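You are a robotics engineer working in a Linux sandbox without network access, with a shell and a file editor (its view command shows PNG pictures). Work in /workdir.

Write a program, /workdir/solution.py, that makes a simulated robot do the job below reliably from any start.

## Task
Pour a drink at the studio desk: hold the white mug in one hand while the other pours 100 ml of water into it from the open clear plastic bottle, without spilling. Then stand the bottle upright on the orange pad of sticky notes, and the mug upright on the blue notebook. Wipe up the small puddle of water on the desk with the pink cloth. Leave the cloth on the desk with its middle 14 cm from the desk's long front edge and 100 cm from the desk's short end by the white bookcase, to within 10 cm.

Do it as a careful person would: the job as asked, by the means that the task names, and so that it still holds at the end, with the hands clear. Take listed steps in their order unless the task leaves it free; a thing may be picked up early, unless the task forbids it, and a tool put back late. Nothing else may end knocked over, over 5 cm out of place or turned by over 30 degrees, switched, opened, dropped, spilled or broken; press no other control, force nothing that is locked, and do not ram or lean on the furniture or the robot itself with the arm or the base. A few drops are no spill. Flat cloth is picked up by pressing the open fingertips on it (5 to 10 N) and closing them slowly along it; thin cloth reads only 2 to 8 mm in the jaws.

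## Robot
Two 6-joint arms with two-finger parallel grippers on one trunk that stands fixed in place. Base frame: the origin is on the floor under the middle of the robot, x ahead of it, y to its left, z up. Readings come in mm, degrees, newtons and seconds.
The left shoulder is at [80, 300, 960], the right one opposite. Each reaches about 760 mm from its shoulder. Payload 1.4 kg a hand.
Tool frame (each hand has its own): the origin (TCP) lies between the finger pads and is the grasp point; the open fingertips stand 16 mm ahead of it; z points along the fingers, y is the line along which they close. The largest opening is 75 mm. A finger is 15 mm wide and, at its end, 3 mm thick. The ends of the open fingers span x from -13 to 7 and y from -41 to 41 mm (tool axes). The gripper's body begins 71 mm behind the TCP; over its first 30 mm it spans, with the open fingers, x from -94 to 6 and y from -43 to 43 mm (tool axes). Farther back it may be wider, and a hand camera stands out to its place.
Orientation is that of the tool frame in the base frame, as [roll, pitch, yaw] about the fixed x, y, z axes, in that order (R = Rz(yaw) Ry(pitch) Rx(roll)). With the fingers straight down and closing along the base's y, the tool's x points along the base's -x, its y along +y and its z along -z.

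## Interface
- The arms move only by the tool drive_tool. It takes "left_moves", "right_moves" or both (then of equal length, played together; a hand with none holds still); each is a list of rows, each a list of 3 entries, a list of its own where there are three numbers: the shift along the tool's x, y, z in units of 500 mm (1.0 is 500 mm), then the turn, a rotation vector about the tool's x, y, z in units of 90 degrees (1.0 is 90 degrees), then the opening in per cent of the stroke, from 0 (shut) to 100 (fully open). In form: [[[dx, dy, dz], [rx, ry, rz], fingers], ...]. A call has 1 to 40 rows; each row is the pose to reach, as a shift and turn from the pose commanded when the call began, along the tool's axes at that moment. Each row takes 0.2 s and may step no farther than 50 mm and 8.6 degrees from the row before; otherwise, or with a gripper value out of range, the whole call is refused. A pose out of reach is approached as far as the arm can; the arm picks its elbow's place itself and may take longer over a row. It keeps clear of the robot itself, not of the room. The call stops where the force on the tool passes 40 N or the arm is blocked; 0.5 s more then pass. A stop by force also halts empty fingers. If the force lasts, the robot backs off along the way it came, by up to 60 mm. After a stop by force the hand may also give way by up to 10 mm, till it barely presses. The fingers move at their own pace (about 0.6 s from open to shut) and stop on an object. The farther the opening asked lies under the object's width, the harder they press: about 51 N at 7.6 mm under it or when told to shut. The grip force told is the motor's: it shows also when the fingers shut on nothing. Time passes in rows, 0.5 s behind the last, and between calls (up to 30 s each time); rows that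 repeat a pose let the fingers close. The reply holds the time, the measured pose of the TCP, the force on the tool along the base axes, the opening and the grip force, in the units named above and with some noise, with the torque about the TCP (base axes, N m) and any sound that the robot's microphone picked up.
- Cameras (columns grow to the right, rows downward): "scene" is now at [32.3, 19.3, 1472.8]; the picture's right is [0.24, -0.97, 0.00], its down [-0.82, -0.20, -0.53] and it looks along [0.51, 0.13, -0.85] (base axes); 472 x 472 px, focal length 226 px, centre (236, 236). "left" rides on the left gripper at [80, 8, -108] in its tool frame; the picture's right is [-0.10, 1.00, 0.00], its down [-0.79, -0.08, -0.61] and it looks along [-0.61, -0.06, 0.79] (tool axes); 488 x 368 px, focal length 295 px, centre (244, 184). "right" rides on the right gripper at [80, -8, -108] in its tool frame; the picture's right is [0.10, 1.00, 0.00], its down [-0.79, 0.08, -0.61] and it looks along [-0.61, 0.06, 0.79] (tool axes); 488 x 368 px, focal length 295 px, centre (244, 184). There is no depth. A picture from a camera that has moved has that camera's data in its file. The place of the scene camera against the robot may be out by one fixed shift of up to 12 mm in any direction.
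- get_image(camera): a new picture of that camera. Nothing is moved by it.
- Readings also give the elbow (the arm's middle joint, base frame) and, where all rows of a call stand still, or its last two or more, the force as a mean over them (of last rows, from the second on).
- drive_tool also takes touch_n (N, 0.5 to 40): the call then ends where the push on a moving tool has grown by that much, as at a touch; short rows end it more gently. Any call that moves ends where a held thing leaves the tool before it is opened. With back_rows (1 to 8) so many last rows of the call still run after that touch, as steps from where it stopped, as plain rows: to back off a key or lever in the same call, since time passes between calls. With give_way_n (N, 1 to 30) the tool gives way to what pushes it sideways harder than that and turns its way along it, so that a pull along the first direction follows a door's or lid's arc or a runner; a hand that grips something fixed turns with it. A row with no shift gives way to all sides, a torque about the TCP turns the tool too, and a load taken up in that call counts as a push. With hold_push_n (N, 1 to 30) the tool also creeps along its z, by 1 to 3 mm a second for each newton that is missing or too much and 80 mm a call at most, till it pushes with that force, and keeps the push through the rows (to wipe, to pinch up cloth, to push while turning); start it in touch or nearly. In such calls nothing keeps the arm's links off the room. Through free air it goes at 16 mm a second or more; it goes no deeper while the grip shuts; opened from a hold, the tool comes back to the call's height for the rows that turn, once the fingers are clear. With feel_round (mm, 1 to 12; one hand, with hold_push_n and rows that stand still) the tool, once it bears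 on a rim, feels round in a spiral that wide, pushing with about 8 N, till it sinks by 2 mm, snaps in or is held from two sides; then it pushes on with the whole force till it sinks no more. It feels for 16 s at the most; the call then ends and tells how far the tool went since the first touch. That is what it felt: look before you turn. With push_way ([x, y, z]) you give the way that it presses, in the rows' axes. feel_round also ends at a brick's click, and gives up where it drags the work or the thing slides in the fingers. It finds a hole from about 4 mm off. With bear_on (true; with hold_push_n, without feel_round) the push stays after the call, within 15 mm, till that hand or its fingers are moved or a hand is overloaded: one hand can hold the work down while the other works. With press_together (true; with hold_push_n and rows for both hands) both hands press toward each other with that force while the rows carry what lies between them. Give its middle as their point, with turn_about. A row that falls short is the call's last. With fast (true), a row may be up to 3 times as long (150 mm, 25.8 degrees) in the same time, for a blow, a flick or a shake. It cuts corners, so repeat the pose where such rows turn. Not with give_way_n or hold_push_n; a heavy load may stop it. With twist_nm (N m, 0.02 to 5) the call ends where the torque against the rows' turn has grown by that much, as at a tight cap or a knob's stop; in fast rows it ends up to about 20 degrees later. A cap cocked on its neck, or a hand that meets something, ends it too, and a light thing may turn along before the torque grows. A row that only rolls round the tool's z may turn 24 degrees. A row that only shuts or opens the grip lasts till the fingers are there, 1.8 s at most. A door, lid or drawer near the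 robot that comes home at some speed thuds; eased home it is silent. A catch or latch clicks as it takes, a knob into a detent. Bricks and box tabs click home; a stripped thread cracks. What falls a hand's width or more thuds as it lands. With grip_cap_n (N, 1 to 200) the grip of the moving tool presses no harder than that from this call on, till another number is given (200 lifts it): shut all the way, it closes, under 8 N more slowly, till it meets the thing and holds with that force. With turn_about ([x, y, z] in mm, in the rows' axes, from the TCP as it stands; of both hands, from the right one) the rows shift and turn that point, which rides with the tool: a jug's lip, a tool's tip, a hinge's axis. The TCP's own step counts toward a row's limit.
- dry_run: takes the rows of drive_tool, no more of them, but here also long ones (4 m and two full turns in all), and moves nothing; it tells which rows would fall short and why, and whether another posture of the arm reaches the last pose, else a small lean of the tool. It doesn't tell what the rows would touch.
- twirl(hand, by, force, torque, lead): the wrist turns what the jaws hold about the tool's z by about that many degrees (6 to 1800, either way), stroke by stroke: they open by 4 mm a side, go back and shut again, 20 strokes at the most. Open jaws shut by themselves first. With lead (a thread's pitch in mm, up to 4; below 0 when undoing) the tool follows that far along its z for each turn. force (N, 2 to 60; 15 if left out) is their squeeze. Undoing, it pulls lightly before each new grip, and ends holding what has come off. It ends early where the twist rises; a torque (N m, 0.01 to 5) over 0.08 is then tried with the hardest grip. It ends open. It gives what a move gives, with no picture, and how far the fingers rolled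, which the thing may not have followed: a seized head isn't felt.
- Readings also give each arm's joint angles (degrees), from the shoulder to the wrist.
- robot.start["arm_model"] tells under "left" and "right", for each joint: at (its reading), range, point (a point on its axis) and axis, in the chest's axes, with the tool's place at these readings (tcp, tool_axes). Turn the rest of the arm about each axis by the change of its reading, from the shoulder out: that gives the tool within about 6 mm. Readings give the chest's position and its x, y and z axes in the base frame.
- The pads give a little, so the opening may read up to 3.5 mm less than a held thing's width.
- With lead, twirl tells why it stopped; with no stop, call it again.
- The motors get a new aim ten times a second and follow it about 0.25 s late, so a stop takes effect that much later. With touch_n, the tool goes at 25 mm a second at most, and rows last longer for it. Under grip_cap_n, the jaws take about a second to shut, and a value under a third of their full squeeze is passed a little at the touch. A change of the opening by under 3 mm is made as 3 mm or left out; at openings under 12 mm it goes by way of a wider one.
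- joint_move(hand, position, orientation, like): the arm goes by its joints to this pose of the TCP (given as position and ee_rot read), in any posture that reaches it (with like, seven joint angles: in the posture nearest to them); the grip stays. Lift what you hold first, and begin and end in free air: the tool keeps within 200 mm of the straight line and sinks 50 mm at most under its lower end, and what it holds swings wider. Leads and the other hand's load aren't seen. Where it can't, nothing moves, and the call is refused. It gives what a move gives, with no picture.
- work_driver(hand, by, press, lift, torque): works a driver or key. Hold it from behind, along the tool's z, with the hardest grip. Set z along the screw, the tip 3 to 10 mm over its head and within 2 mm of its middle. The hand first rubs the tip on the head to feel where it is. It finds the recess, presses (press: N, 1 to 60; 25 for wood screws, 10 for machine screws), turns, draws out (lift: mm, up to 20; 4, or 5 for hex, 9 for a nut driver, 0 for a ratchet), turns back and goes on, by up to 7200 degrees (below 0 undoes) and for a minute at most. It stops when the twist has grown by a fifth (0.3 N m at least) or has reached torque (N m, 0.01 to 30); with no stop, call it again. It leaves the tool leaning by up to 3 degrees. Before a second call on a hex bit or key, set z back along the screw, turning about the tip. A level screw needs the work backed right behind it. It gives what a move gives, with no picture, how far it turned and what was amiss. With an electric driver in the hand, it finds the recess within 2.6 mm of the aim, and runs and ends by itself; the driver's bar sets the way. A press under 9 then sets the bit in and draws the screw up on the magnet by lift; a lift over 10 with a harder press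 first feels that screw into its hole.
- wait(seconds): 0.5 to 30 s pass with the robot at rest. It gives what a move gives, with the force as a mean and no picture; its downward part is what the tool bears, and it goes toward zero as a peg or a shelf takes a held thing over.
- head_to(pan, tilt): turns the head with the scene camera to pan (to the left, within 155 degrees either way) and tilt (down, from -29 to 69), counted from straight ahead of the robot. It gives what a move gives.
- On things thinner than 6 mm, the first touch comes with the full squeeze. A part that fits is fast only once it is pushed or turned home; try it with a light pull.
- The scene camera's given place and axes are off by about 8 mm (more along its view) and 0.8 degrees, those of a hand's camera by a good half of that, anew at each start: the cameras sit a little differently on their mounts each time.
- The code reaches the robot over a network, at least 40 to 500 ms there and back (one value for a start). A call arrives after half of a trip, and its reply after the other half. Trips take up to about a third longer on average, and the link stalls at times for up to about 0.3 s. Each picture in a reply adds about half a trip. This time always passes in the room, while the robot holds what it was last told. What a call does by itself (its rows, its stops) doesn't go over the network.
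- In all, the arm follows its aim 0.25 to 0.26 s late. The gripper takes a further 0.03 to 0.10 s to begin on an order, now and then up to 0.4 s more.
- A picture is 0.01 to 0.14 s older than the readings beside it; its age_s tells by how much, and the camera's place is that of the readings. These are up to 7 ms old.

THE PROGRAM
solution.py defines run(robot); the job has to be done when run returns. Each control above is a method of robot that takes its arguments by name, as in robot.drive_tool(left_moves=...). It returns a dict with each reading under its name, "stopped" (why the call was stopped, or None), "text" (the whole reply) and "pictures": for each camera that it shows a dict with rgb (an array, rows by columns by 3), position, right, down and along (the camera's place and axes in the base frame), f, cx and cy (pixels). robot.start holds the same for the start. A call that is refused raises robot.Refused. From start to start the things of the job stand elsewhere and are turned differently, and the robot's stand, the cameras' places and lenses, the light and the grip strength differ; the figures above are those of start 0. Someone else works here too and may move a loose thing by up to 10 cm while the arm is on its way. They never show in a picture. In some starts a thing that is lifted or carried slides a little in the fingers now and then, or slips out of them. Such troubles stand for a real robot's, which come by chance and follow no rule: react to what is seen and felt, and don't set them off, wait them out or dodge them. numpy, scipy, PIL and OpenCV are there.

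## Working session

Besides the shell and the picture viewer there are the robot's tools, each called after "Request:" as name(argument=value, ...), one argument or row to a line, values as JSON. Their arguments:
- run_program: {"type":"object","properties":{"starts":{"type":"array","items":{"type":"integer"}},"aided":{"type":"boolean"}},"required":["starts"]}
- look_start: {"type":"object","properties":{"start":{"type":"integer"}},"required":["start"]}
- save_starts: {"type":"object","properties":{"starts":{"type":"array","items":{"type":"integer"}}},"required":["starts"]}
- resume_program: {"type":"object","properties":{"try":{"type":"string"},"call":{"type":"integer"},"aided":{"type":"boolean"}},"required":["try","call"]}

Start 0 reads:
clock: 0.0
left_position: [393.9, 301.7, 888.8]
left_ee_rot: [179.7, -0.7, 179.9]
left_ft_force: [0.7, 0.9, 0.3]
left_wrist_torque: [0.0, -0.01, -0.02]
left_width: 75.1
left_grip_force: 0.0
left_joint angles: [-0.1, 26.6, 0.0, 92.8, 61.4, 90.3, -0.2]
left_elbow: [198.0, 300.1, 1196.0]
right_position: [393.5, -297.7, 884.2]
right_ee_rot: [179.6, -0.9, -179.6]
right_ft_force: [-0.3, 0.0, -0.2]
right_wrist_torque: [0.04, 0.01, 0.01]
right_width: 75.1
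right_grip_force: 0.1
right_joint angles: [0.3, 26.9, 0.0, 93.4, 60.7, 89.6, -0.2]
right_elbow: [200.1, -299.0, 1195.1]
chest position: [0.1, 0.0, 960.0]
chest axes: [[1.0, 0.0, 0.0], [0.0, 1.0, 0.0], [0.0, 0.0, 1.0]]
head pan, tilt: [13.8, 58.1]
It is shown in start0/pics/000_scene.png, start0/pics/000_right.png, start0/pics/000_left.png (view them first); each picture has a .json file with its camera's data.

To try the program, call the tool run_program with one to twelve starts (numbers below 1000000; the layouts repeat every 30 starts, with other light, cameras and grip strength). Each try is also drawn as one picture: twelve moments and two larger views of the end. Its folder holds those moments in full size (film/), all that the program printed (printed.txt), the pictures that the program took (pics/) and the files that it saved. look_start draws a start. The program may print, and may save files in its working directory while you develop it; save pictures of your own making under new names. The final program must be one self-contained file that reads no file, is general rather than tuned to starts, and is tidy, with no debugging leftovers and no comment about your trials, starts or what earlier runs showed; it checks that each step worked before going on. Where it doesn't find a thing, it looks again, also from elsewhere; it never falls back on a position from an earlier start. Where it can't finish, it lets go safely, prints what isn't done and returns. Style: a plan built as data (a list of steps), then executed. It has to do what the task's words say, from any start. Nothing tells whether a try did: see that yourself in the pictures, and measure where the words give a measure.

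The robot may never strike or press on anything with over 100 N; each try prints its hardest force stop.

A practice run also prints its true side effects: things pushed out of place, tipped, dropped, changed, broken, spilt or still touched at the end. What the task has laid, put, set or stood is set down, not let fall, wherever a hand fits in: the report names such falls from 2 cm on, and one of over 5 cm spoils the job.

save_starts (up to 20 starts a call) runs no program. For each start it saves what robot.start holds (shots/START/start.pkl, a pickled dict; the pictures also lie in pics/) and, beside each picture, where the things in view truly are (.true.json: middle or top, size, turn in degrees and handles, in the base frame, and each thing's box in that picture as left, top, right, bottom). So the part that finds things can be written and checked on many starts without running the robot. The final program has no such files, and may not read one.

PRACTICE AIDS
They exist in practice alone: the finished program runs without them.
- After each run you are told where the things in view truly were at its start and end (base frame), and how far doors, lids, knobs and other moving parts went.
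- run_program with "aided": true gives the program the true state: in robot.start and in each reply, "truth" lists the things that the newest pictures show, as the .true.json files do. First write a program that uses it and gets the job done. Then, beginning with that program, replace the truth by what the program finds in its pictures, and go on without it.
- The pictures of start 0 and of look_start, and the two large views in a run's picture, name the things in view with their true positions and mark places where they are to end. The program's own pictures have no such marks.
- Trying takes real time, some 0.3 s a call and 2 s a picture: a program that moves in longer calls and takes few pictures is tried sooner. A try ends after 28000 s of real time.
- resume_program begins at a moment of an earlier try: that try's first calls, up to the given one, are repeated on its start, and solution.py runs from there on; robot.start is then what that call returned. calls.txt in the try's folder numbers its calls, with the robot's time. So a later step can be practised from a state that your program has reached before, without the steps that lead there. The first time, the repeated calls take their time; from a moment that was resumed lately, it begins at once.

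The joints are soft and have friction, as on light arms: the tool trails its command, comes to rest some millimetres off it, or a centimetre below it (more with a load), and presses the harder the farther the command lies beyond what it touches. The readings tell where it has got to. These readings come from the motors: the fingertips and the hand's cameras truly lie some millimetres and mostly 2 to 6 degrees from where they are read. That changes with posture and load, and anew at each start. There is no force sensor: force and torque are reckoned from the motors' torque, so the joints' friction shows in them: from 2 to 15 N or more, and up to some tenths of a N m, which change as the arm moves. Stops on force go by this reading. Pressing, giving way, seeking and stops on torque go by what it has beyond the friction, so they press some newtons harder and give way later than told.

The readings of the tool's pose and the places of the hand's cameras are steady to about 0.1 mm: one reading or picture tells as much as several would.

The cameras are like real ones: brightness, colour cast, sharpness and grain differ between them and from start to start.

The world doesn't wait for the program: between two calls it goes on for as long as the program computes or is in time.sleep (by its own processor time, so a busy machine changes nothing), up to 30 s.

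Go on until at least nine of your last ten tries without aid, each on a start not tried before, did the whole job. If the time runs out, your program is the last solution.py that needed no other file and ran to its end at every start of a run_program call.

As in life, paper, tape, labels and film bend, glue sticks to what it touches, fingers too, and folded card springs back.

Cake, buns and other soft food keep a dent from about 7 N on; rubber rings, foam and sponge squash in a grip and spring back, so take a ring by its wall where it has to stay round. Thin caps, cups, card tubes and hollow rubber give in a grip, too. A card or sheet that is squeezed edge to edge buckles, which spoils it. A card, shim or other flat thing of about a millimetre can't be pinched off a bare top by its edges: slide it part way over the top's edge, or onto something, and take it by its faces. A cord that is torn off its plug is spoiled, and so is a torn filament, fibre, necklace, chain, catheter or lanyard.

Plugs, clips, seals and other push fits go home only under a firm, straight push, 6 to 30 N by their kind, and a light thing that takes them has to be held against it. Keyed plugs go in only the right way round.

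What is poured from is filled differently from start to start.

```bash
cd /workdir; ls -laR . | head -50; cat start0/pics/*.json; nproc; free -g; python3 --version
```

```text
.:
total 16
drwxr-xr-x  4 agent agent 4096 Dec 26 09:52 .
drwxr-xr-x 22 root  root  4096 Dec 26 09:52 ..
drwxr-xr-x  2 agent agent 4096 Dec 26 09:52 pics
drwxr-xr-x  3 agent agent 4096 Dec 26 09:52 start0

./pics:
total 8
drwxr-xr-x 2 agent agent 4096 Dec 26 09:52 .
drwxr-xr-x 4 agent agent 4096 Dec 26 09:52 ..

./start0:
total 12
drwxr-xr-x 3 agent agent 4096 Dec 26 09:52 .
drwxr-xr-x 4 agent agent 4096 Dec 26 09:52 ..
drwxr-xr-x 2 agent agent 4096 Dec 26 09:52 pics

./start0/pics:
total 876
drwxr-xr-x 2 agent agent   4096 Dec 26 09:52 .
drwxr-xr-x 3 agent agent   4096 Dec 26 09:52 ..
-rw-r--r-- 1 agent agent    194 Jan  1  1970 000_left.json
-rw-r--r-- 1 agent agent 247912 Jan  1  1970 000_left.png
-rw-r--r-- 1 agent agent    194 Jan  1  1970 000_right.json
-rw-r--r-- 1 agent agent 242206 Jan  1  1970 000_right.png
-rw-r--r-- 1 agent agent    192 Jan  1  1970 000_scene.json
-rw-r--r-- 1 agent agent 380557 Jan  1  1970 000_scene.png
{"position": [316.1, 310.2, 997.7], "right": [0.0991, 0.9951, 0.0046], "down": [0.7944, -0.082, 0.6018], "along": [0.5991, -0.056, -0.7987], "f": 294.7, "cx": 244.0, "cy": 184.0, "age_s": 0.035}{"position": [315.3, -306.9, 992.5], "right": [-0.1059, 0.9943, 0.0078], "down": [0.7957, 0.08, 0.6004], "along": [0.5964, 0.0699, -0.7997], "f": 294.7, "cx": 244.0, "cy": 184.0, "age_s": 0.043}{"position": [32.3, 19.3, 1472.8], "right": [0.2383, -0.9712, 0.0], "down": [-0.8244, -0.2023, -0.5286], "along": [0.5133, 0.126, -0.8489], "f": 225.7, "cx": 236.0, "cy": 236.0, "age_s": 0.04}2
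               total        used        free      shared  buff/cache   available
Mem:               3           0           3           0           0           3
Swap:              0           0           0
Python 3.13.15
```

View /workdir/start0/pics/000_scene.png

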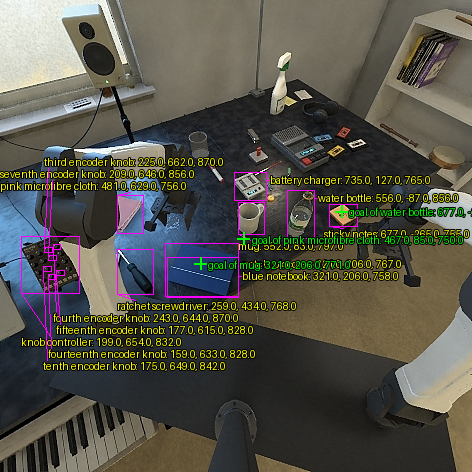

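View /workdir/start0/pics/000_right.png

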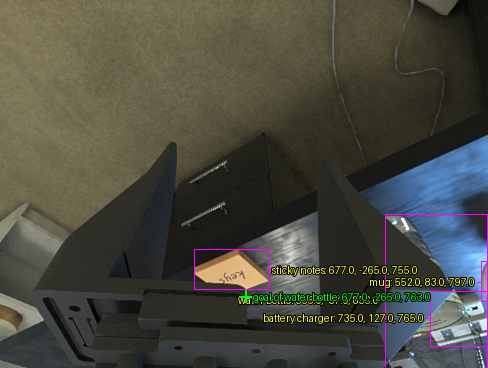

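View /workdir/start0/pics/000_left.png

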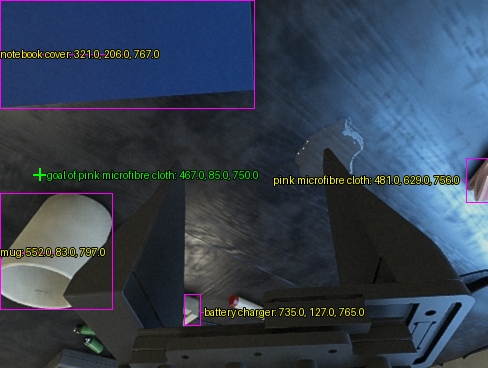

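Request:
save_starts(
  starts=[0,1,2,3,4,5,6,7,8,9,10,11,12,13,14,15,16,17,18,19],
)

```text
shots/0: start.pkl, pics/000_scene.true.json, pics/000_right.true.json, pics/000_left.true.json
shots/1: start.pkl, pics/000_scene.true.json, pics/000_right.true.json, pics/000_left.true.json
shots/2: start.pkl, pics/000_scene.true.json, pics/000_right.true.json, pics/000_left.true.json
shots/3: start.pkl, pics/000_scene.true.json, pics/000_right.true.json, pics/000_left.true.json
shots/4: start.pkl, pics/000_scene.true.json, pics/000_right.true.json, pics/000_left.true.json
shots/5: start.pkl, pics/000_scene.true.json, pics/000_right.true.json, pics/000_left.true.json
shots/6: start.pkl, pics/000_scene.true.json, pics/000_right.true.json, pics/000_left.true.json
shots/7: start.pkl, pics/000_scene.true.json, pics/000_right.true.json, pics/000_left.true.json
shots/8: start.pkl, pics/000_scene.true.json, pics/000_right.true.json, pics/000_left.true.json
shots/9: start.pkl, pics/000_scene.true.json, pics/000_right.true.json, pics/000_left.true.json
shots/10: start.pkl, pics/000_scene.true.json, pics/000_right.true.json, pics/000_left.true.json
shots/11: start.pkl, pics/000_scene.true.json, pics/000_right.true.json, pics/000_left.true.json
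shots/12: start.pkl, pics/000_scene.true.json, pics/000_right.true.json, pics/000_left.true.json
shots/13: start.pkl, pics/000_scene.true.json, pics/000_right.true.json, pics/000_left.true.json
shots/14: start.pkl, pics/000_scene.true.json, pics/000_right.true.json, pics/000_left.true.json
shots/15: start.pkl, pics/000_scene.true.json, pics/000_right.true.json, pics/000_left.true.json
shots/16: start.pkl, pics/000_scene.true.json, pics/000_right.true.json, pics/000_left.true.json
shots/17: start.pkl, pics/000_scene.true.json, pics/000_right.true.json, pics/000_left.true.json
shots/18: start.pkl, pics/000_scene.true.json, pics/000_right.true.json, pics/000_left.true.json
shots/19: start.pkl, pics/000_scene.true.json, pics/000_right.true.json, pics/000_left.true.json
```

Request:
save_starts(
  starts=[20,21,22,23,24,25,26,27,28,29,30,31,32,33,34,35,36,37,38,39],
)

```text
shots/20: start.pkl, pics/000_scene.true.json, pics/000_right.true.json, pics/000_left.true.json
shots/21: start.pkl, pics/000_scene.true.json, pics/000_right.true.json, pics/000_left.true.json
shots/22: start.pkl, pics/000_scene.true.json, pics/000_right.true.json, pics/000_left.true.json
shots/23: start.pkl, pics/000_scene.true.json, pics/000_right.true.json, pics/000_left.true.json
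shots/24: start.pkl, pics/000_scene.true.json, pics/000_right.true.json, pics/000_left.true.json
shots/25: start.pkl, pics/000_scene.true.json, pics/000_right.true.json, pics/000_left.true.json
shots/26: start.pkl, pics/000_scene.true.json, pics/000_right.true.json, pics/000_left.true.json
shots/27: start.pkl, pics/000_scene.true.json, pics/000_right.true.json, pics/000_left.true.json
shots/28: start.pkl, pics/000_scene.true.json, pics/000_right.true.json, pics/000_left.true.json
shots/29: start.pkl, pics/000_scene.true.json, pics/000_right.true.json, pics/000_left.true.json
shots/30: start.pkl, pics/000_scene.true.json, pics/000_right.true.json, pics/000_left.true.json
shots/31: start.pkl, pics/000_scene.true.json, pics/000_right.true.json, pics/000_left.true.json
shots/32: start.pkl, pics/000_scene.true.json, pics/000_right.true.json, pics/000_left.true.json
shots/33: start.pkl, pics/000_scene.true.json, pics/000_right.true.json, pics/000_left.true.json
shots/34: start.pkl, pics/000_scene.true.json, pics/000_right.true.json, pics/000_left.true.json
shots/35: start.pkl, pics/000_scene.true.json, pics/000_right.true.json, pics/000_left.true.json
shots/36: start.pkl, pics/000_scene.true.json, pics/000_right.true.json, pics/000_left.true.json
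shots/37: start.pkl, pics/000_scene.true.json, pics/000_right.true.json, pics/000_left.true.json
shots/38: start.pkl, pics/000_scene.true.json, pics/000_right.true.json, pics/000_left.true.json
shots/39: start.pkl, pics/000_scene.true.json, pics/000_right.true.json, pics/000_left.true.json
```

```bash
cd /workdir; ls -R shots/0; cat shots/0/pics/000_scene.true.json; echo; python3 -c "
import pickle
s=pickle.load(open('shots/0/start.pkl','rb'))
for k,v in s.items():
    if k=='pictures':
        for c,p in v.items(): print(c,{a:(b if a!='rgb' else b.shape) for a,b in p.items()})
    else: print(k,repr(v))
"; pip list 2>/dev/null
```

```text
shots/0:
pics
start.pkl

shots/0/pics:
000_left.json
000_left.png
000_left.true.json
000_right.json
000_right.png
000_right.true.json
000_scene.json
000_scene.png
000_scene.true.json
{"time_s": 0.0, "things": [{"name": "mug", "centre": [552.0, 83.0, 797.0], "size": [116.0, 78.0, 95.0], "yaw": -36.0, "tilt": 0, "foot_top_z": [750.0, 845.0], "handles": [[596.0, 52.0, 805.0]], "box": [238, 202, 264, 234]}, {"name": "water bottle", "centre": [556.0, -87.0, 856.0], "size": [64.0, 64.0, 213.0], "yaw": -129.0, "tilt": 0, "foot_top_z": [750.0, 963.0], "box": [287, 190, 314, 238]}, {"name": "sticky notes", "centre": [677.0, -265.0, 755.0], "size": [76.0, 76.0, 10.0], "yaw": -46.0, "tilt": 0, "foot_top_z": [750.0, 760.0], "box": [329, 204, 357, 226]}, {"name": "blue notebook", "centre": [321.0, 206.0, 758.0], "size": [148.0, 210.0, 16.0], "yaw": 178.0, "tilt": 0, "foot_top_z": [750.0, 765.0], "box": [167, 257, 238, 297]}, {"name": "pink microfibre cloth", "centre": [481.0, 629.0, 756.0], "corners": [[564.0, 702.0, 754.0], [418.0, 717.0, 756.0], [393.0, 558.0, 752.0], [546.0, 545.0, 770.0]], "top_z": 770.0, "own_corners": [[393.0, 558.0, 752.0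], [403.0, 554.0, 754.0], [404.0, 554.0, 757.0], [399.0, 569.0, 763.0]], "lies_open": 0.28, "box": [117, 195, 143, 233]}, {"name": "desk side leaf", "top": [750.0, -198.0, 750.0], "size": [1120.0, 250.0], "yaw": -45.0}, {"name": "notebook cover", "centre": [321.0, 206.0, 767.0], "handles": [[248.0, 208.0, 767.0]], "moves": "turns", "axis": [0.03, 1.0, 0.0], "pivot": [395.0, 205.0, 767.0], "now": -0.0, "shut_open": [0.0, 178.0], "box": [165, 243, 238, 296]}, {"name": "ratchet screwdriver", "centre": [259.0, 434.0, 768.0], "size": [210.0, 36.0, 36.0], "yaw": -123.0, "tilt": 3, "foot_top_z": [749.0, 787.0], "box": [117, 249, 153, 294]}, {"name": "fourth encoder knob", "centre": [243.0, 644.0, 870.0], "handles": [[242.0, 643.0, 871.0]], "moves": "turns", "axis": [0.38, 0.37, -0.85], "pivot": [246.0, 646.0, 863.0], "now": -0.0, "shut_open": [-140.0, 140.0], "box": [53, 244, 60, 249]}, {"name": "fifteenth encoder knob", "centre": [177.0, 615.0, 828.0], "handles": [[176.0, 614.0, 829.0]], "moves": "turns", "axis": [0.38, 0.37, -0.85], "pivot": [180.0, 618.0, 821.0], "now": -0.0, "shut_open": [-140.0, 140.0], "box": [56, 270, 64, 275]}, {"name": "seventh encoder knob", "centre": [209.0, 646.0, 856.0], "handles": [[208.0, 646.0, 857.0]], "moves": "turns", "axis": [0.38, 0.37, -0.85], "pivot": [212.0, 649.0, 849.0], "now": -0.0, "shut_open": [-140.0, 140.0], "box": [48, 255, 56, 260]}, {"name": "third encoder knob", "centre": [225.0, 662.0, 870.0], "handles": [[225.0, 661.0, 871.0]], "moves": "turns", "axis": [0.38, 0.37, -0.85], "pivot": [228.0, 665.0, 863.0], "now": -0.0, "shut_open": [-140.0, 140.0], "box": [44, 247, 52, 252]}, {"name": "battery charger", "centre": [735.0, 127.0, 765.0], "size": [90.0, 115.0, 30.0], "yaw": -45.0, "tilt": 0, "foot_top_z": [750.0, 780.0], "box":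 [234, 172, 266, 200]}, {"name": "knob controller", "centre": [199.0, 654.0, 832.0], "size": [104.0, 156.0, 22.0], "yaw": -46.0, "tilt": 32, "foot_top_z": [782.0, 883.0], "box": [21, 236, 79, 293]}, {"name": "fourteenth encoder knob", "centre": [159.0, 633.0, 828.0], "handles": [[159.0, 632.0, 829.0]], "moves": "turns", "axis": [0.38, 0.37, -0.85], "pivot": [162.0, 636.0, 821.0], "now": -0.0, "shut_open": [-140.0, 140.0], "box": [48, 274, 55, 279]}, {"name": "tenth encoder knob", "centre": [175.0, 649.0, 842.0], "handles": [[175.0, 648.0, 843.0]], "moves": "turns", "axis": [0.38, 0.37, -0.85], "pivot": [179.0, 651.0, 835.0], "now": -0.0, "shut_open": [-140.0, 140.0], "box": [43, 266, 51, 271]}]}
stopped None
text 'clock: 0.0\nleft_position: [393.9, 301.7, 888.8]\nleft_ee_rot: [179.7, -0.7, 179.9]\nleft_ft_force: [0.7, 0.9, 0.3]\nleft_wrist_torque: [0.0, -0.01, -0.02]\nleft_width: 75.1\nleft_grip_force: 0.0\nleft_joint angles: [-0.1, 26.6, 0.0, 92.8, 61.4, 90.3, -0.2]\nleft_elbow: [198.0, 300.1, 1196.0]\nright_position: [393.5, -297.7, 884.2]\nright_ee_rot: [179.6, -0.9, -179.6]\nright_ft_force: [-0.3, 0.0, -0.2]\nright_wrist_torque: [0.04, 0.01, 0.01]\nright_width: 75.1\nright_grip_force: 0.1\nright_joint angles: [0.3, 26.9, 0.0, 93.4, 60.7, 89.6, -0.2]\nright_elbow: [200.1, -299.0, 1195.1]\nchest position: [0.1, 0.0, 960.0]\nchest axes: [[1.0, 0.0, 0.0], [0.0, 1.0, 0.0], [0.0, 0.0, 1.0]]\nhead pan, tilt: [13.8, 58.1]'
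clock 0.0
left_position [393.9, 301.7, 888.8]
left_ee_rot [179.7, -0.7, 179.9]
left_ft_force [0.7, 0.9, 0.3]
left_wrist_torque [0.0, -0.01, -0.02]
left_width 75.1
left_grip_force 0.0
left_joint angles [-0.1, 26.6, 0.0, 92.8, 61.4, 90.3, -0.2]
left_elbow [198.0, 300.1, 1196.0]
right_position [393.5, -297.7, 884.2]
right_ee_rot [179.6, -0.9, -179.6]
right_ft_force [-0.3, 0.0, -0.2]
right_wrist_torque [0.04, 0.01, 0.01]
right_width 75.1
right_grip_force 0.1
right_joint angles [0.3, 26.9, 0.0, 93.4, 60.7, 89.6, -0.2]
right_elbow [200.1, -299.0, 1195.1]
chest position [0.1, 0.0, 960.0]
chest axes [[1.0, 0.0, 0.0], [0.0, 1.0, 0.0], [0.0, 0.0, 1.0]]
head pan, tilt [13.8, 58.1]
scene {'position': array([  32.3,   19.3, 1472.8]), 'right': array([ 0.2383, -0.9712,  0.    ]), 'down': array([-0.8244, -0.2023, -0.5286]), 'along': array([ 0.5133,  0.126 , -0.8489]), 'f': 225.7, 'cx': 236.0, 'cy': 236.0, 'age_s': 0.04, 'rgb': (472, 472, 3)}
right {'position': array([ 315.3, -306.9,  992.5]), 'right': array([-0.1059,  0.9943,  0.0078]), 'down': array([0.7957, 0.08  , 0.6004]), 'along': array([ 0.5964,  0.0699, -0.7997]), 'f': 294.7, 'cx': 244.0, 'cy': 184.0, 'age_s': 0.043, 'rgb': (368, 488, 3)}
left {'position': array([316.1, 310.2, 997.7]), 'right': array([0.0991, 0.9951, 0.0046]), 'down': array([ 0.7944, -0.082 ,  0.6018]), 'along': array([ 0.5991, -0.056 , -0.7987]), 'f': 294.7, 'cx': 244.0, 'cy': 184.0, 'age_s': 0.035, 'rgb': (368, 488, 3)}
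arm_model {'left': {'at': [-0.11, 26.56, 0.0, 92.8, 61.37, 90.34, -0.23], 'range': [[-148.0, 173.0], [-88.0, 118.0], [0.0, 0.0], [2.0, 175.0], [-88.0, 88.0], [2.0, 178.0], [-118.0, 118.0]], 'point': [[60.0, 300.0, -40.9], [80.0, 300.0, 0.0], [80.0, 300.0, 0.0], [198.0, 300.2, 236.1], [441.0, 300.7, 168.3], [479.5, 300.8, 93.8], [439.6, 300.9, 59.0]], 'axis': [[0.0, 0.0, -1.0], [-0.0019, 1.0, 0.0], [0.0, 0.0, 0.0], [-0.0019, 1.0, 0.0], [-0.0019, 1.0, 0.0], [0.9999, 0.0019, -0.0129], [0.0129, -0.0058, 0.9999]], 'slides': [False, False, False, False, False, False, False], 'tcp': [393.9, 301.8, -71.4], 'tool_axes': [[-0.9999, 0.0022, 0.0129], [0.0022, 1.0, 0.0058], [-0.0129, 0.0058, -0.9999]]}, 'right': {'at': [0.27, 26.92, 0.0, 93.35, 60.65, 89.64, -0.17], 'range': [[-148.0, 173.0], [-88.0, 118.0], [0.0, 0.0], [2.0, 175.0], [-88.0, 88.0], [2.0, 178.0], [-118.0, 118.0]], 'point': [[60.0, -300.0, -40.9], [80.0, -299.9, 0.0], [80.0, -299.9, 0.0], [199.5, -299.3, 235.4], [441.3, -298.2, 163.7], [479.7, -298.0, 89.1], [439.6, -298.0, 54.4]], 'axis': [[0.0, 0.0, 1.0], [-0.0048, 1.0, 0.0], [0.0, 0.0, 0.0], [-0.0048, 1.0, 0.0], [-0.0048, 1.0, 0.0], [-0.9999, -0.0048, 0.0161], [-0.0161, 0.0063, -0.9999]], 'slides': [False, False, False, False, False, False, False], 'tcp': [393.5, -297.5, -75.8], 'tool_axes': [[-0.9998, -0.0078, 0.0161], [-0.0077, 1.0, 0.0064], [-0.0161, 0.0063, -0.9999]]}}
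```

```bash
cd /workdir; cat > tab.py <<'E'
import json,pickle,glob
import numpy as np
for s in range(40):
    T={}
    for c in ['left','right','scene']:
        for t in json.load(open(f'shots/{s}/pics/000_{c}.true.json'))['things']: T[t['name']]=t
    st=pickle.load(open(f'shots/{s}/start.pkl','rb'))
    def f(n):
        t=T.get(n)
        if not t: return '--'
        return f"{[int(x) for x in t.get('centre',t.get('top'))]} {t.get('yaw','')}"
    print(s,'mug',f('mug'),'| bot',f('water bottle'),'| pad',f('sticky notes'),'| nb',f('blue notebook'),'| cl',f('pink microfibre cloth'),'| leaf',f('desk side leaf'), st['head pan, tilt'], st['pictures']['scene']['f'],st['pictures']['left']['f'])
names={}
for f in glob.glob('shots/*/pics/*.true.json'):
    for t in json.load(open(f))['things']: names.setdefault(t['name'],[]).append(t)
for n,v in names.items(): print(n,len(v),v[0].get('size'), set(str(x.get('size')) for x in v) if n in('mug','water bottle','blue notebook','sticky notes') else '')
E
python3 tab.py; python3 -c "
import cv2,scipy,numpy,PIL;print(cv2.__version__,scipy.__version__,numpy.__version__,PIL.__version__)
import importlib
for m in ['matplotlib','torch','sklearn','skimage','mujoco','numba']:
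    try: importlib.import_module(m);print(m,'ok')
    except Exception as e: print(m,'no')"; which gcc g++ cc
```

```text
0 mug [552, 83, 797] -36.0 | bot [556, -87, 856] -129.0 | pad [677, -265, 755] -46.0 | nb [321, 206, 758] 178.0 | cl [481, 629, 756]  | leaf [750, -198, 750] -45.0 [13.8, 58.1] 225.7 294.7
1 mug [532, 83, 797] 24.0 | bot [683, -14, 856] 33.0 | pad [622, -123, 755] -169.0 | nb [358, 215, 758] -28.0 | cl [516, 664, 756]  | leaf [785, -163, 750] -45.0 [18.7, 58.4] 228.4 294.7
2 mug [477, 20, 797] -177.0 | bot [633, -22, 856] 103.0 | pad [808, -196, 755] -164.0 | nb [331, 247, 758] 67.0 | cl -- | leaf [785, -163, 750] -45.0 [19.6, 61.0] 188.9 294.7
3 mug [518, 124, 797] 171.0 | bot [627, -76, 856] 28.0 | pad [812, -173, 755] 68.0 | nb [346, 205, 758] -45.0 | cl [516, 594, 756]  | leaf [785, -233, 750] -45.0 [13.4, 51.9] 222.4 294.7
4 mug [446, 24, 797] -40.0 | bot [646, 8, 856] -154.0 | pad [769, -130, 755] -118.0 | nb [405, 238, 758] -47.0 | cl [551, 629, 756]  | leaf [820, -198, 750] -45.0 [22.0, 54.9] 219.2 294.7
5 mug [394, -42, 797] -141.0 | bot [581, -140, 856] -21.0 | pad [725, -317, 755] -109.0 | nb [289, 152, 758] 114.0 | cl [481, 558, 756]  | leaf [750, -269, 750] -45.0 [12.5, 62.9] 216.0 294.7
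6 mug [545, 84, 797] -110.0 | bot [733, -72, 856] -167.0 | pad [581, -77, 755] 20.0 | nb [401, 276, 758] -49.0 | cl [516, 664, 756]  | leaf [785, -163, 750] -45.0 [20.6, 61.4] 209.8 294.7
7 mug [582, 22, 797] -48.0 | bot [637, -88, 856] -36.0 | pad [568, -217, 755] 47.0 | nb [276, 116, 758] 68.0 | cl [481, 558, 756]  | leaf [750, -269, 750] -45.0 [16.4, 56.5] 211.4 294.7
8 mug [465, 79, 797] 57.0 | bot [524, -46, 856] 80.0 | pad [645, -98, 755] 76.0 | nb [335, 235, 758] 16.0 | cl [481, 629, 756]  | leaf [750, -198, 750] -45.0 [22.8, 60.6] 197.1 294.7
9 mug [459, 45, 797] 175.0 | bot [515, -80, 856] -81.0 | pad [629, -161, 755] 115.0 | nb [360, 181, 758] -51.0 | cl [481, 629, 756]  | leaf [750, -198, 750] -45.0 [13.3, 56.5] 176.2 294.7
10 mug [454, -29, 797] -77.0 | bot [583, -101, 856] 131.0 | pad [723, -123, 755] -50.0 | nb [347, 248, 758] -10.0 | cl [481, 629, 756]  | leaf [750, -198, 750] -45.0 [19.3, 54.1] 179.8 294.7
11 mug [400, 91, 797] 47.0 | bot [547, 52, 856] 125.0 | pad [594, -33, 755] -53.0 | nb [343, 260, 758] -50.0 | cl -- | leaf [750, -127, 750] -45.0 [23.6, 55.9] 242.8 294.7
12 mug [528, 3, 797] -56.0 | bot [624, -107, 856] -94.0 | pad [732, -187, 755] 31.0 | nb [387, 181, 758] -37.0 | cl [516, 594, 756]  | leaf [785, -233, 750] -45.0 [16.0, 58.4] 228.3 294.7
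13 mug [504, -8, 797] -161.0 | bot [549, -127, 856] 132.0 | pad [728, -124, 755] -135.0 | nb [342, 149, 758] 151.0 | cl [481, 558, 756]  | leaf [750, -269, 750] -45.0 [22.2, 61.7] 179.7 294.7
14 mug [407, 9, 797] -121.0 | bot [569, -188, 856] -115.0 | pad [721, -182, 755] 40.0 | nb [263, 140, 758] 43.0 | cl [481, 558, 756]  | leaf [750, -269, 750] -45.0 [15.1, 56.1] 203.9 294.7
15 mug [459, 120, 797] -17.0 | bot [631, 37, 856] 67.0 | pad [591, -86, 755] -153.0 | nb [355, 291, 758] -39.0 | cl -- | leaf [785, -163, 750] -45.0 [22.4, 46.6] 177.6 294.7
16 mug [550, 56, 797] -75.0 | bot [598, -140, 856] -128.0 | pad [770, -245, 755] 36.0 | nb [340, 147, 758] -138.0 | cl [481, 558, 756]  | leaf [750, -269, 750] -45.0 [16.4, 57.5] 218.5 294.7
17 mug [446, 55, 797] -176.0 | bot [603, 6, 856] -121.0 | pad [677, -201, 755] -172.0 | nb [310, 203, 758] -62.0 | cl [481, 629, 756]  | leaf [750, -198, 750] -45.0 [15.7, 58.5] 223.6 294.7
18 mug [483, -43, 797] 165.0 | bot [613, -127, 856] -128.0 | pad [686, -236, 755] -164.0 | nb [336, 183, 758] 134.0 | cl [516, 594, 756]  | leaf [785, -233, 750] -45.0 [13.1, 61.9] 233.4 294.7
19 mug [430, -58, 797] -31.0 | bot [673, -129, 856] 159.0 | pad [593, -253, 755] -122.0 | nb [353, 176, 758] -172.0 | cl [481, 558, 756]  | leaf [750, -269, 750] -45.0 [13.9, 51.9] 184.1 294.7
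20 mug [483, 20, 797] 107.0 | bot [760, -84, 856] 12.0 | pad [612, -190, 755] -64.0 | nb [358, 196, 758] 107.0 | cl [516, 594, 756]  | leaf [785, -233, 750] -45.0 [20.0, 60.2] 192.3 294.7
21 mug [601, 166, 797] -56.0 | bot [738, -24, 856] -134.0 | pad [626, -127, 755] -55.0 | nb [390, 225, 758] 107.0 | cl [516, 664, 756]  | leaf [785, -163, 750] -45.0 [21.1, 58.0] 212.4 294.7
22 mug [513, 112, 797] 114.0 | bot [720, -35, 856] 39.0 | pad [754, -186, 755] 129.0 | nb [343, 233, 758] -70.0 | cl [481, 629, 756]  | leaf [750, -198, 750] -45.0 [15.0, 60.4] 198.8 294.7
23 mug [461, 1, 797] 70.0 | bot [588, -206, 856] -152.0 | pad [795, -274, 755] -168.0 | nb [297, 124, 758] -174.0 | cl [481, 558, 756]  | leaf [750, -269, 750] -45.0 [12.7, 64.2] 226.9 294.7
24 mug [558, 120, 797] 60.0 | bot [551, -50, 856] 9.0 | pad [614, -163, 755] -176.0 | nb [347, 232, 758] 80.0 | cl [481, 629, 756]  | leaf [750, -198, 750] -45.0 [21.4, 53.8] 202.9 294.7
25 mug [527, 92, 797] 143.0 | bot [596, -131, 856] 160.0 | pad [669, -216, 755] 76.0 | nb [331, 167, 758] -18.0 | cl [481, 558, 756]  | leaf [750, -269, 750] -45.0 [15.9, 63.5] 232.2 294.7
26 mug [376, 82, 797] 53.0 | bot [598, 77, 856] -148.0 | pad [695, -98, 755] 146.0 | nb [303, 234, 758] -42.0 | cl [481, 629, 756]  | leaf [750, -198, 750] -45.0 [23.8, 57.7] 221.4 294.7
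27 mug [507, 51, 797] -180.0 | bot [605, -89, 856] 120.0 | pad [721, -126, 755] 91.0 | nb [387, 230, 758] 42.0 | cl [516, 594, 756]  | leaf [785, -233, 750] -45.0 [16.8, 62.7] 215.3 294.7
28 mug [490, 37, 797] 11.0 | bot [574, -161, 856] 172.0 | pad [677, -246, 755] -118.0 | nb [335, 187, 758] -80.0 | cl [481, 558, 756]  | leaf [750, -269, 750] -45.0 [16.1, 61.9] 188.9 294.7
29 mug [517, 69, 797] 3.0 | bot [581, -98, 856] 133.0 | pad [705, -121, 755] -11.0 | nb [312, 219, 758] -116.0 | cl [481, 629, 756]  | leaf [750, -198, 750] -45.0 [21.9, 55.1] 190.2 294.7
30 mug [552, 83, 797] -36.0 | bot [556, -87, 856] -129.0 | pad [677, -265, 755] -46.0 | nb [321, 206, 758] 178.0 | cl [481, 629, 756]  | leaf [750, -198, 750] -45.0 [12.5, 66.2] 179.5 294.7
31 mug [532, 83, 797] 24.0 | bot [683, -14, 856] 33.0 | pad [622, -123, 755] -169.0 | nb [358, 215, 758] -28.0 | cl [516, 664, 756]  | leaf [785, -163, 750] -45.0 [20.0, 60.9] 228.2 294.7
32 mug [477, 20, 797] -177.0 | bot [633, -22, 856] 103.0 | pad [808, -196, 755] -164.0 | nb [331, 247, 758] 67.0 | cl [516, 664, 756]  | leaf [785, -163, 750] -45.0 [16.1, 63.4] 209.4 294.7
33 mug [518, 124, 797] 171.0 | bot [627, -76, 856] 28.0 | pad [812, -173, 755] 68.0 | nb [346, 205, 758] -45.0 | cl [516, 594, 756]  | leaf [785, -233, 750] -45.0 [17.5, 61.4] 210.8 294.7
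34 mug [446, 24, 797] -40.0 | bot [646, 8, 856] -154.0 | pad [769, -130, 755] -118.0 | nb [405, 238, 758] -47.0 | cl [551, 629, 756]  | leaf [820, -198, 750] -45.0 [18.1, 58.7] 233.6 294.7
35 mug [394, -42, 797] -141.0 | bot [581, -140, 856] -21.0 | pad [725, -317, 755] -109.0 | nb [289, 152, 758] 114.0 | cl [481, 558, 756]  | leaf [750, -269, 750] -45.0 [10.5, 56.4] 192.2 294.7
36 mug [545, 84, 797] -110.0 | bot [733, -72, 856] -167.0 | pad [581, -77, 755] 20.0 | nb [401, 276, 758] -49.0 | cl [516, 664, 756]  | leaf [785, -163, 750] -45.0 [19.2, 59.2] 203.0 294.7
37 mug [582, 22, 797] -48.0 | bot [637, -88, 856] -36.0 | pad [568, -217, 755] 47.0 | nb [276, 116, 758] 68.0 | cl [481, 558, 756]  | leaf [750, -269, 750] -45.0 [12.8, 60.7] 205.9 294.7
38 mug [465, 79, 797] 57.0 | bot [524, -46, 856] 80.0 | pad [645, -98, 755] 76.0 | nb [335, 235, 758] 16.0 | cl [481, 629, 756]  | leaf [750, -198, 750] -45.0 [25.1, 52.7] 203.4 294.7
39 mug [459, 45, 797] 175.0 | bot [515, -80, 856] -81.0 | pad [629, -161, 755] 115.0 | nb [360, 181, 758] -51.0 | cl [481, 629, 756]  | leaf [750, -198, 750] -45.0 [21.1, 61.8] 214.7 294.7
mug 120 [116.0, 78.0, 95.0] {'[116.0, 78.0, 95.0]'}
water bottle 120 [64.0, 64.0, 213.0] {'[64.0, 64.0, 213.0]'}
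sticky notes 120 [76.0, 76.0, 10.0] {'[76.0, 76.0, 10.0]'}
blue notebook 120 [148.0, 210.0, 16.0] {'[148.0, 210.0, 16.0]'}
pink microfibre cloth 111 None 
desk side leaf 120 [1120.0, 250.0] 
notebook cover 120 None 
ratchet screwdriver 120 [210.0, 36.0, 36.0] 
bit case lid 60 None 
bit case 36 [42.0, 94.0, 12.0] 
knob controller 117 [104.0, 156.0, 22.0] 
tenth encoder knob 18 None 
sixth encoder knob 15 None 
controller stand 105 [88.0, 151.0, 140.0] 
second encoder knob 6 None 
thirteenth encoder knob 3 None 
battery charger 102 [90.0, 115.0, 30.0] 
charger switch 21 None 
marker pen 69 [135.0, 20.0, 18.0] 
lid 81 [32.0, 32.0, 13.0] 
fourteenth encoder knob 9 None 
third encoder knob 12 None 
controller plug 3 [12.0, 7.0, 29.0] 
twelfth encoder knob 3 None 
rechargeable cell 3 [14.0, 50.0, 14.0] 
fourth encoder knob 6 None 
seventh encoder knob 9 None 
fifteenth encoder knob 3 None 
battery charger plug 3 [12.0, 7.0, 29.0] 
eleventh encoder knob 3 None 
first encoder knob 9 None 
4.12.0 1.16.1 2.3.5 12.3.0
matplotlib no
torch no
sklearn no
skimage no
mujoco ok
numba nowhich: no gcc in (/usr/local/sbin:/usr/local/bin:/usr/sbin:/usr/bin:/sbin:/bin)
which: no g++ in (/usr/local/sbin:/usr/local/bin:/usr/sbin:/usr/bin:/sbin:/bin)
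which: no cc in (/usr/local/sbin:/usr/local/bin:/usr/sbin:/usr/bin:/sbin:/bin)
```

```bash
cd /workdir; mkdir -p v; python3 -c "
import pickle,cv2,numpy as np
for b in range(0,24,6):
  ims=[]
  for s in range(b,b+6):
    st=pickle.load(open(f'shots/{s}/start.pkl','rb'))
    im=st['pictures']['scene']['rgb'][:,:,::-1].copy()
    im=cv2.resize(im,(600,600),interpolation=cv2.INTER_CUBIC)
    cv2.putText(im,str(s),(5,25),0,1,(0,255,255),2)
    ims.append(im)
  cv2.imwrite(f'v/m{b}.png',np.vstack([np.hstack(ims[:3]),np.hstack(ims[3:])]))
st=pickle.load(open(f'shots/0/start.pkl','rb'))
cv2.imwrite('v/s0.png',cv2.resize(st['pictures']['scene']['rgb'][:,:,::-1],None,fx=3,fy=3,interpolation=cv2.INTER_CUBIC))
"
```

```text
(no output)
```

View /workdir/v/s0.png

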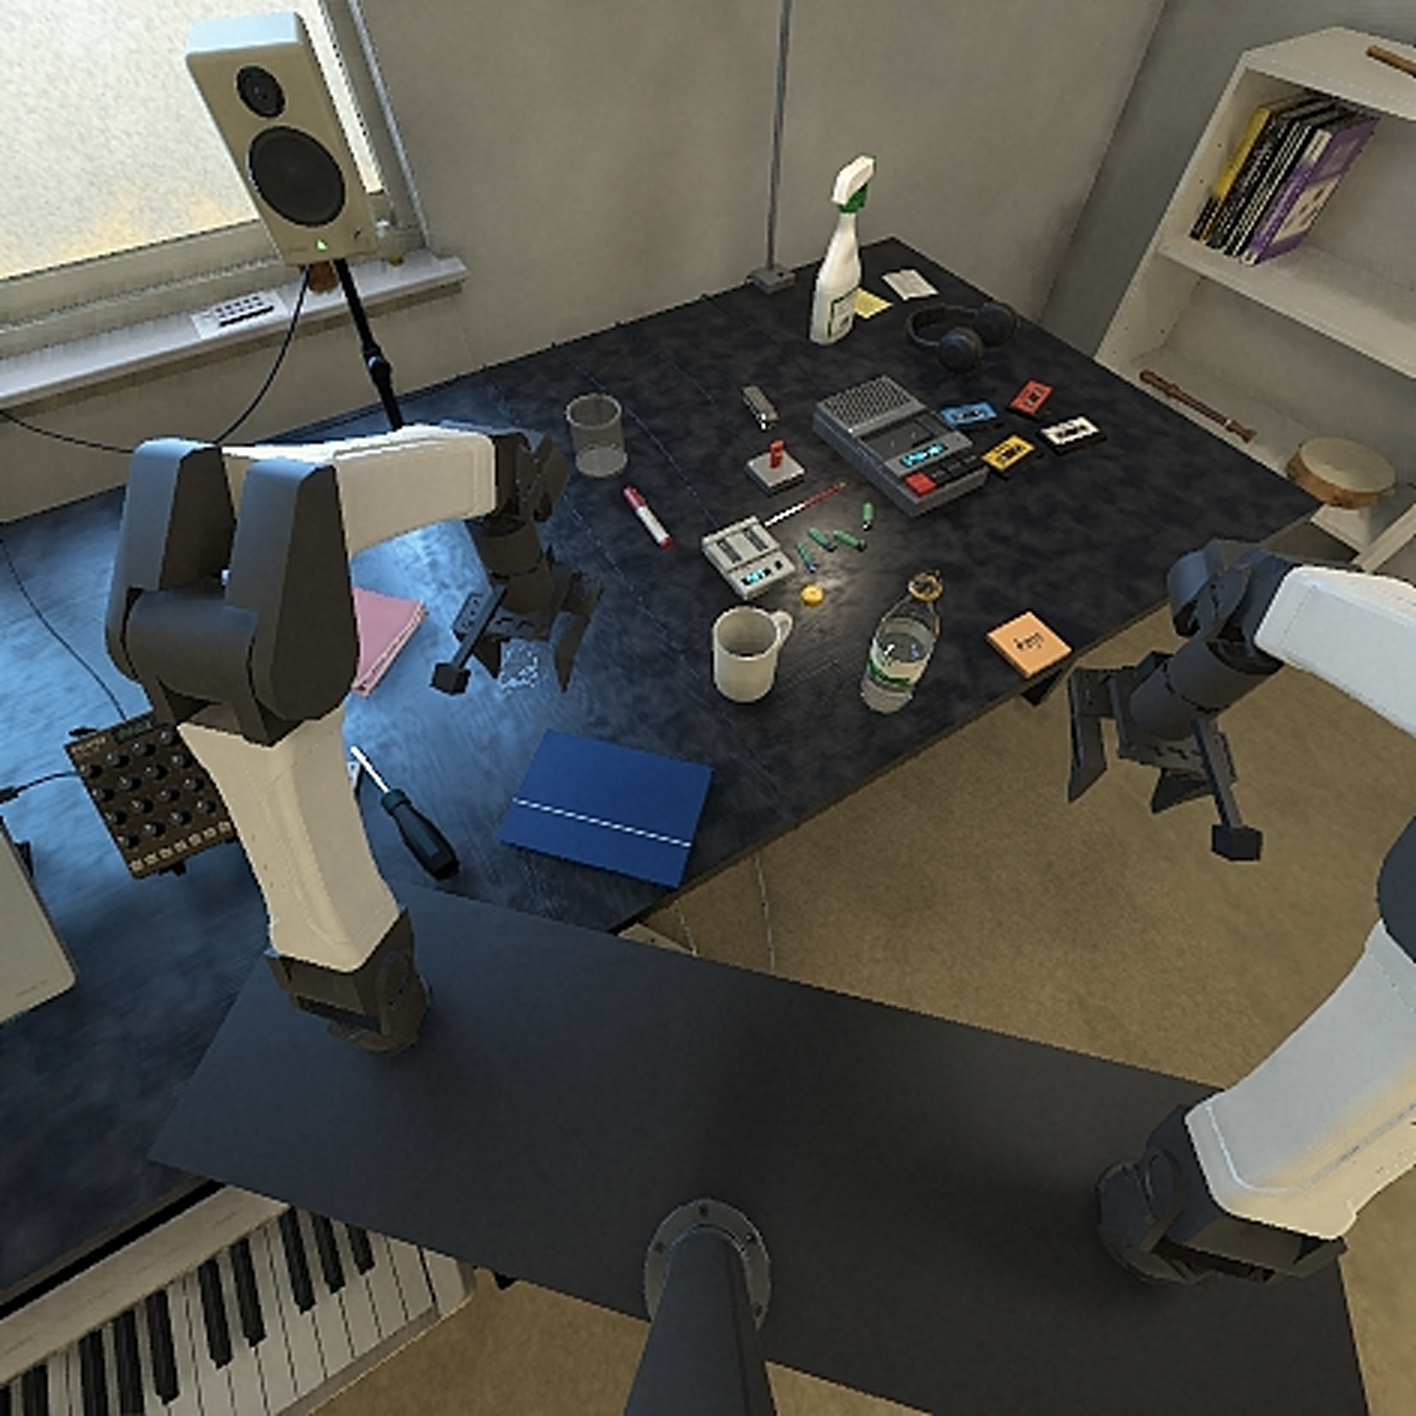

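View /workdir/v/m0.png

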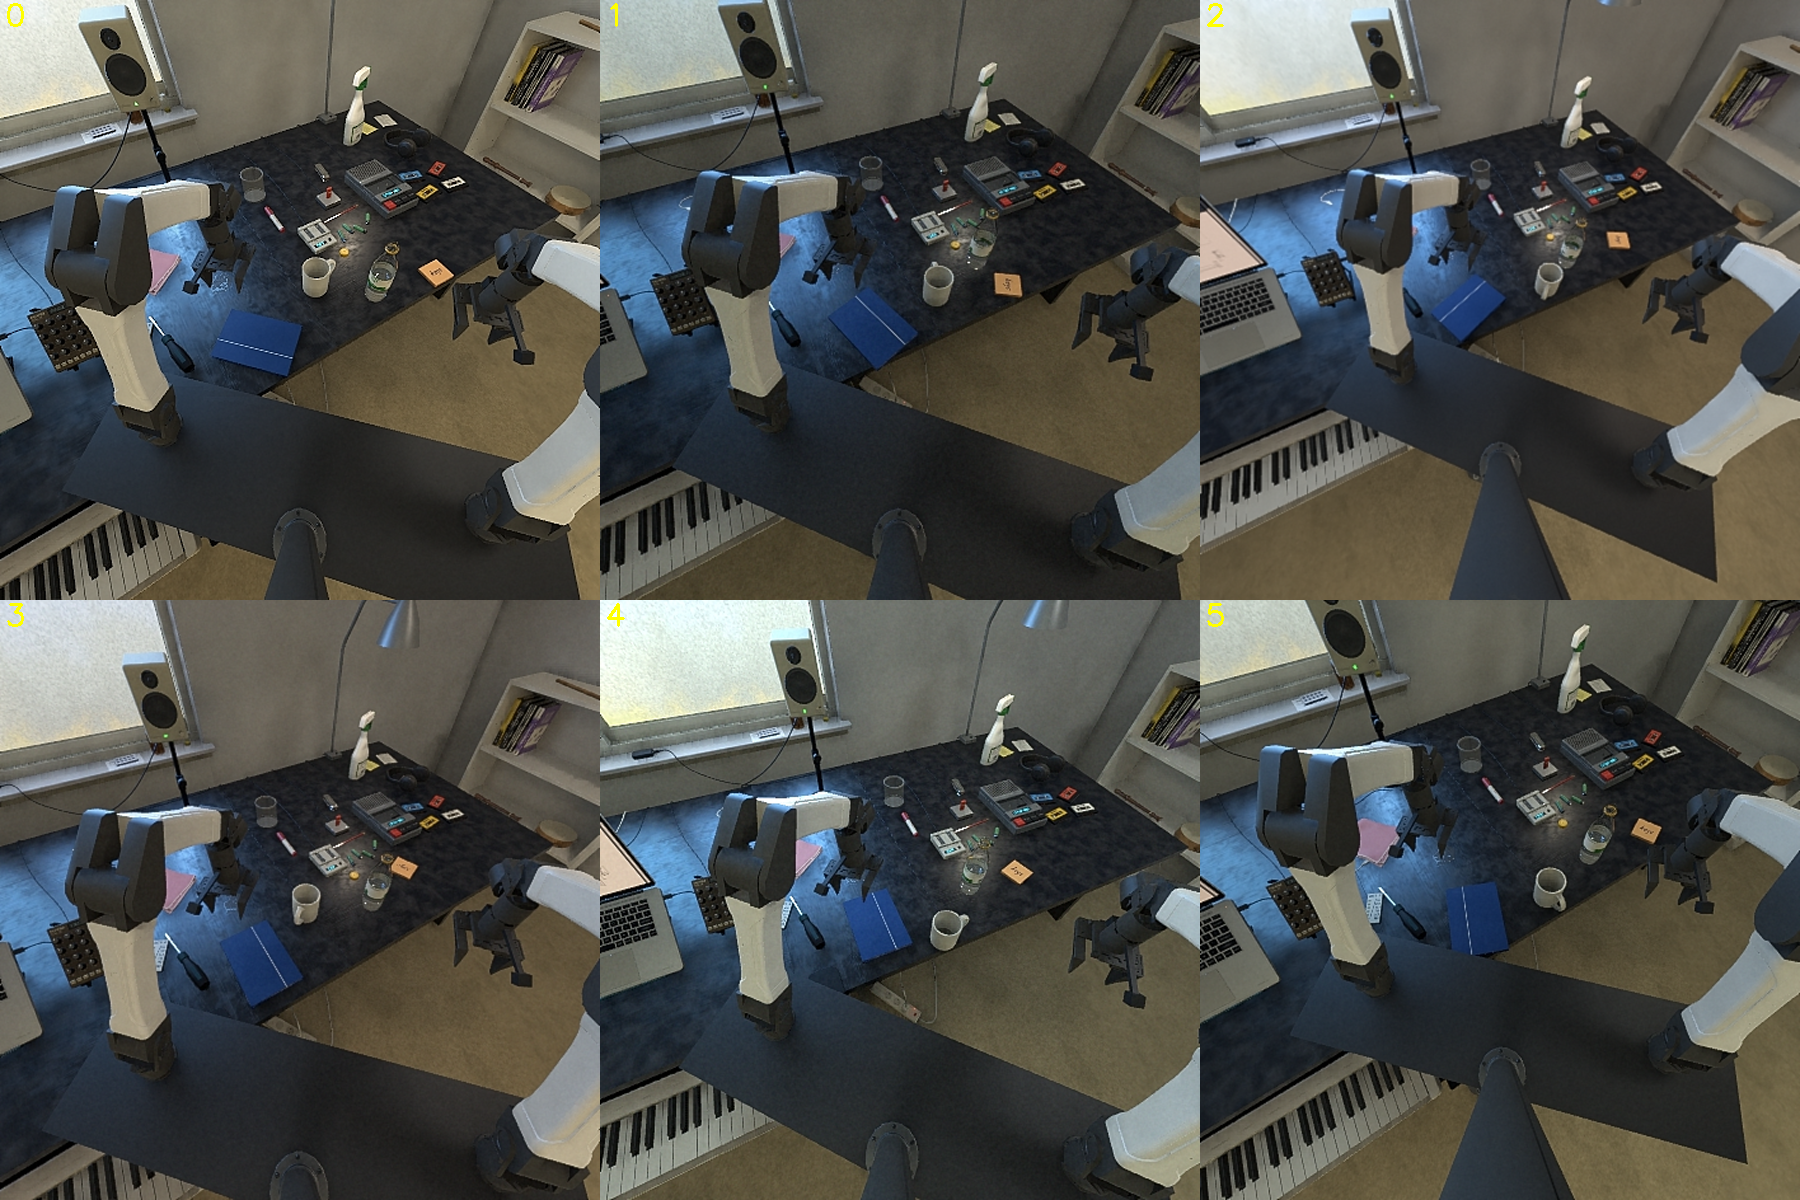

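```bash
cd /workdir; python3 -c "
import pickle,cv2,numpy as np
ims=[]
for s in range(0,16):
    st=pickle.load(open(f'shots/{s}/start.pkl','rb'))
    im=st['pictures']['left']['rgb'][:,:,::-1].copy()
    cv2.putText(im,str(s),(5,25),0,1,(0,255,255),2)
    ims.append(im)
cv2.imwrite(f'v/l.png',np.vstack([np.hstack(ims[i:i+4]) for i in range(0,16,4)]))
"; python3 - <<'E'
import json,glob,numpy as np
# desk-frame coordinates
u=np.array([np.cos(np.radians(-45)),np.sin(np.radians(-45))]); v=np.array([-u[1],u[0]])
A={}
for s in range(30):
    T={}
    for c in ['left','right','scene']:
        for t in json.load(open(f'/workdir/shots/{s}/pics/000_{c}.true.json'))['things']: T[t['name']]=t
    o=np.array(T['desk side leaf']['top'][:2])
    A.setdefault('robot',[]).append([-o@u,-o@v])
    for n,t in T.items():
        if 'centre' in t and 'knob' not in n:
            p=np.array(t['centre'][:2])-o
            A.setdefault(n,[]).append([p@u,p@v])
for n,a in A.items():
    a=np.array(a); print(n,len(a),a.min(0).round(),a.max(0).round())
p=np.array([467,85])-[750,-198]; print(p@u,p@v)
E
```

```text
robot 30 [-721. -441.] [-620. -340.]
mug 30 [-462. -107.] [-325.  103.]
water bottle 30 [-302.  -83.] [-101.   94.]
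sticky notes 30 [-205. -100.] [40. 87.]
blue notebook 30 [-634.  -63.] [-544.   46.]
pink microfibre cloth 27 [-775.  395.] [-775.  395.]
notebook cover 30 [-634.  -63.] [-543.   47.]
ratchet screwdriver 30 [-794.   99.] [-793.  100.]
battery charger 25 [-241.  219.] [-240.  221.]
lid 19 [-201.  120.] [-200.  120.]
controller stand 25 [-989.  220.] [-988.  221.]
bit case lid 16 [-855.  155.] [-855.  155.]
bit case 10 [-855.  155.] [-855.  155.]
marker pen 17 [-320.  380.] [-320.  380.]
charger switch 5 [-218.  180.] [-218.  180.]
battery charger plug 1 [-240.  293.] [-240.  293.]
controller plug 1 [-923.  249.] [-923.  249.]
rechargeable cell 1 [-162.  185.] [-162.  185.]
-400.2224381515859 1.765254609153999e-14
```

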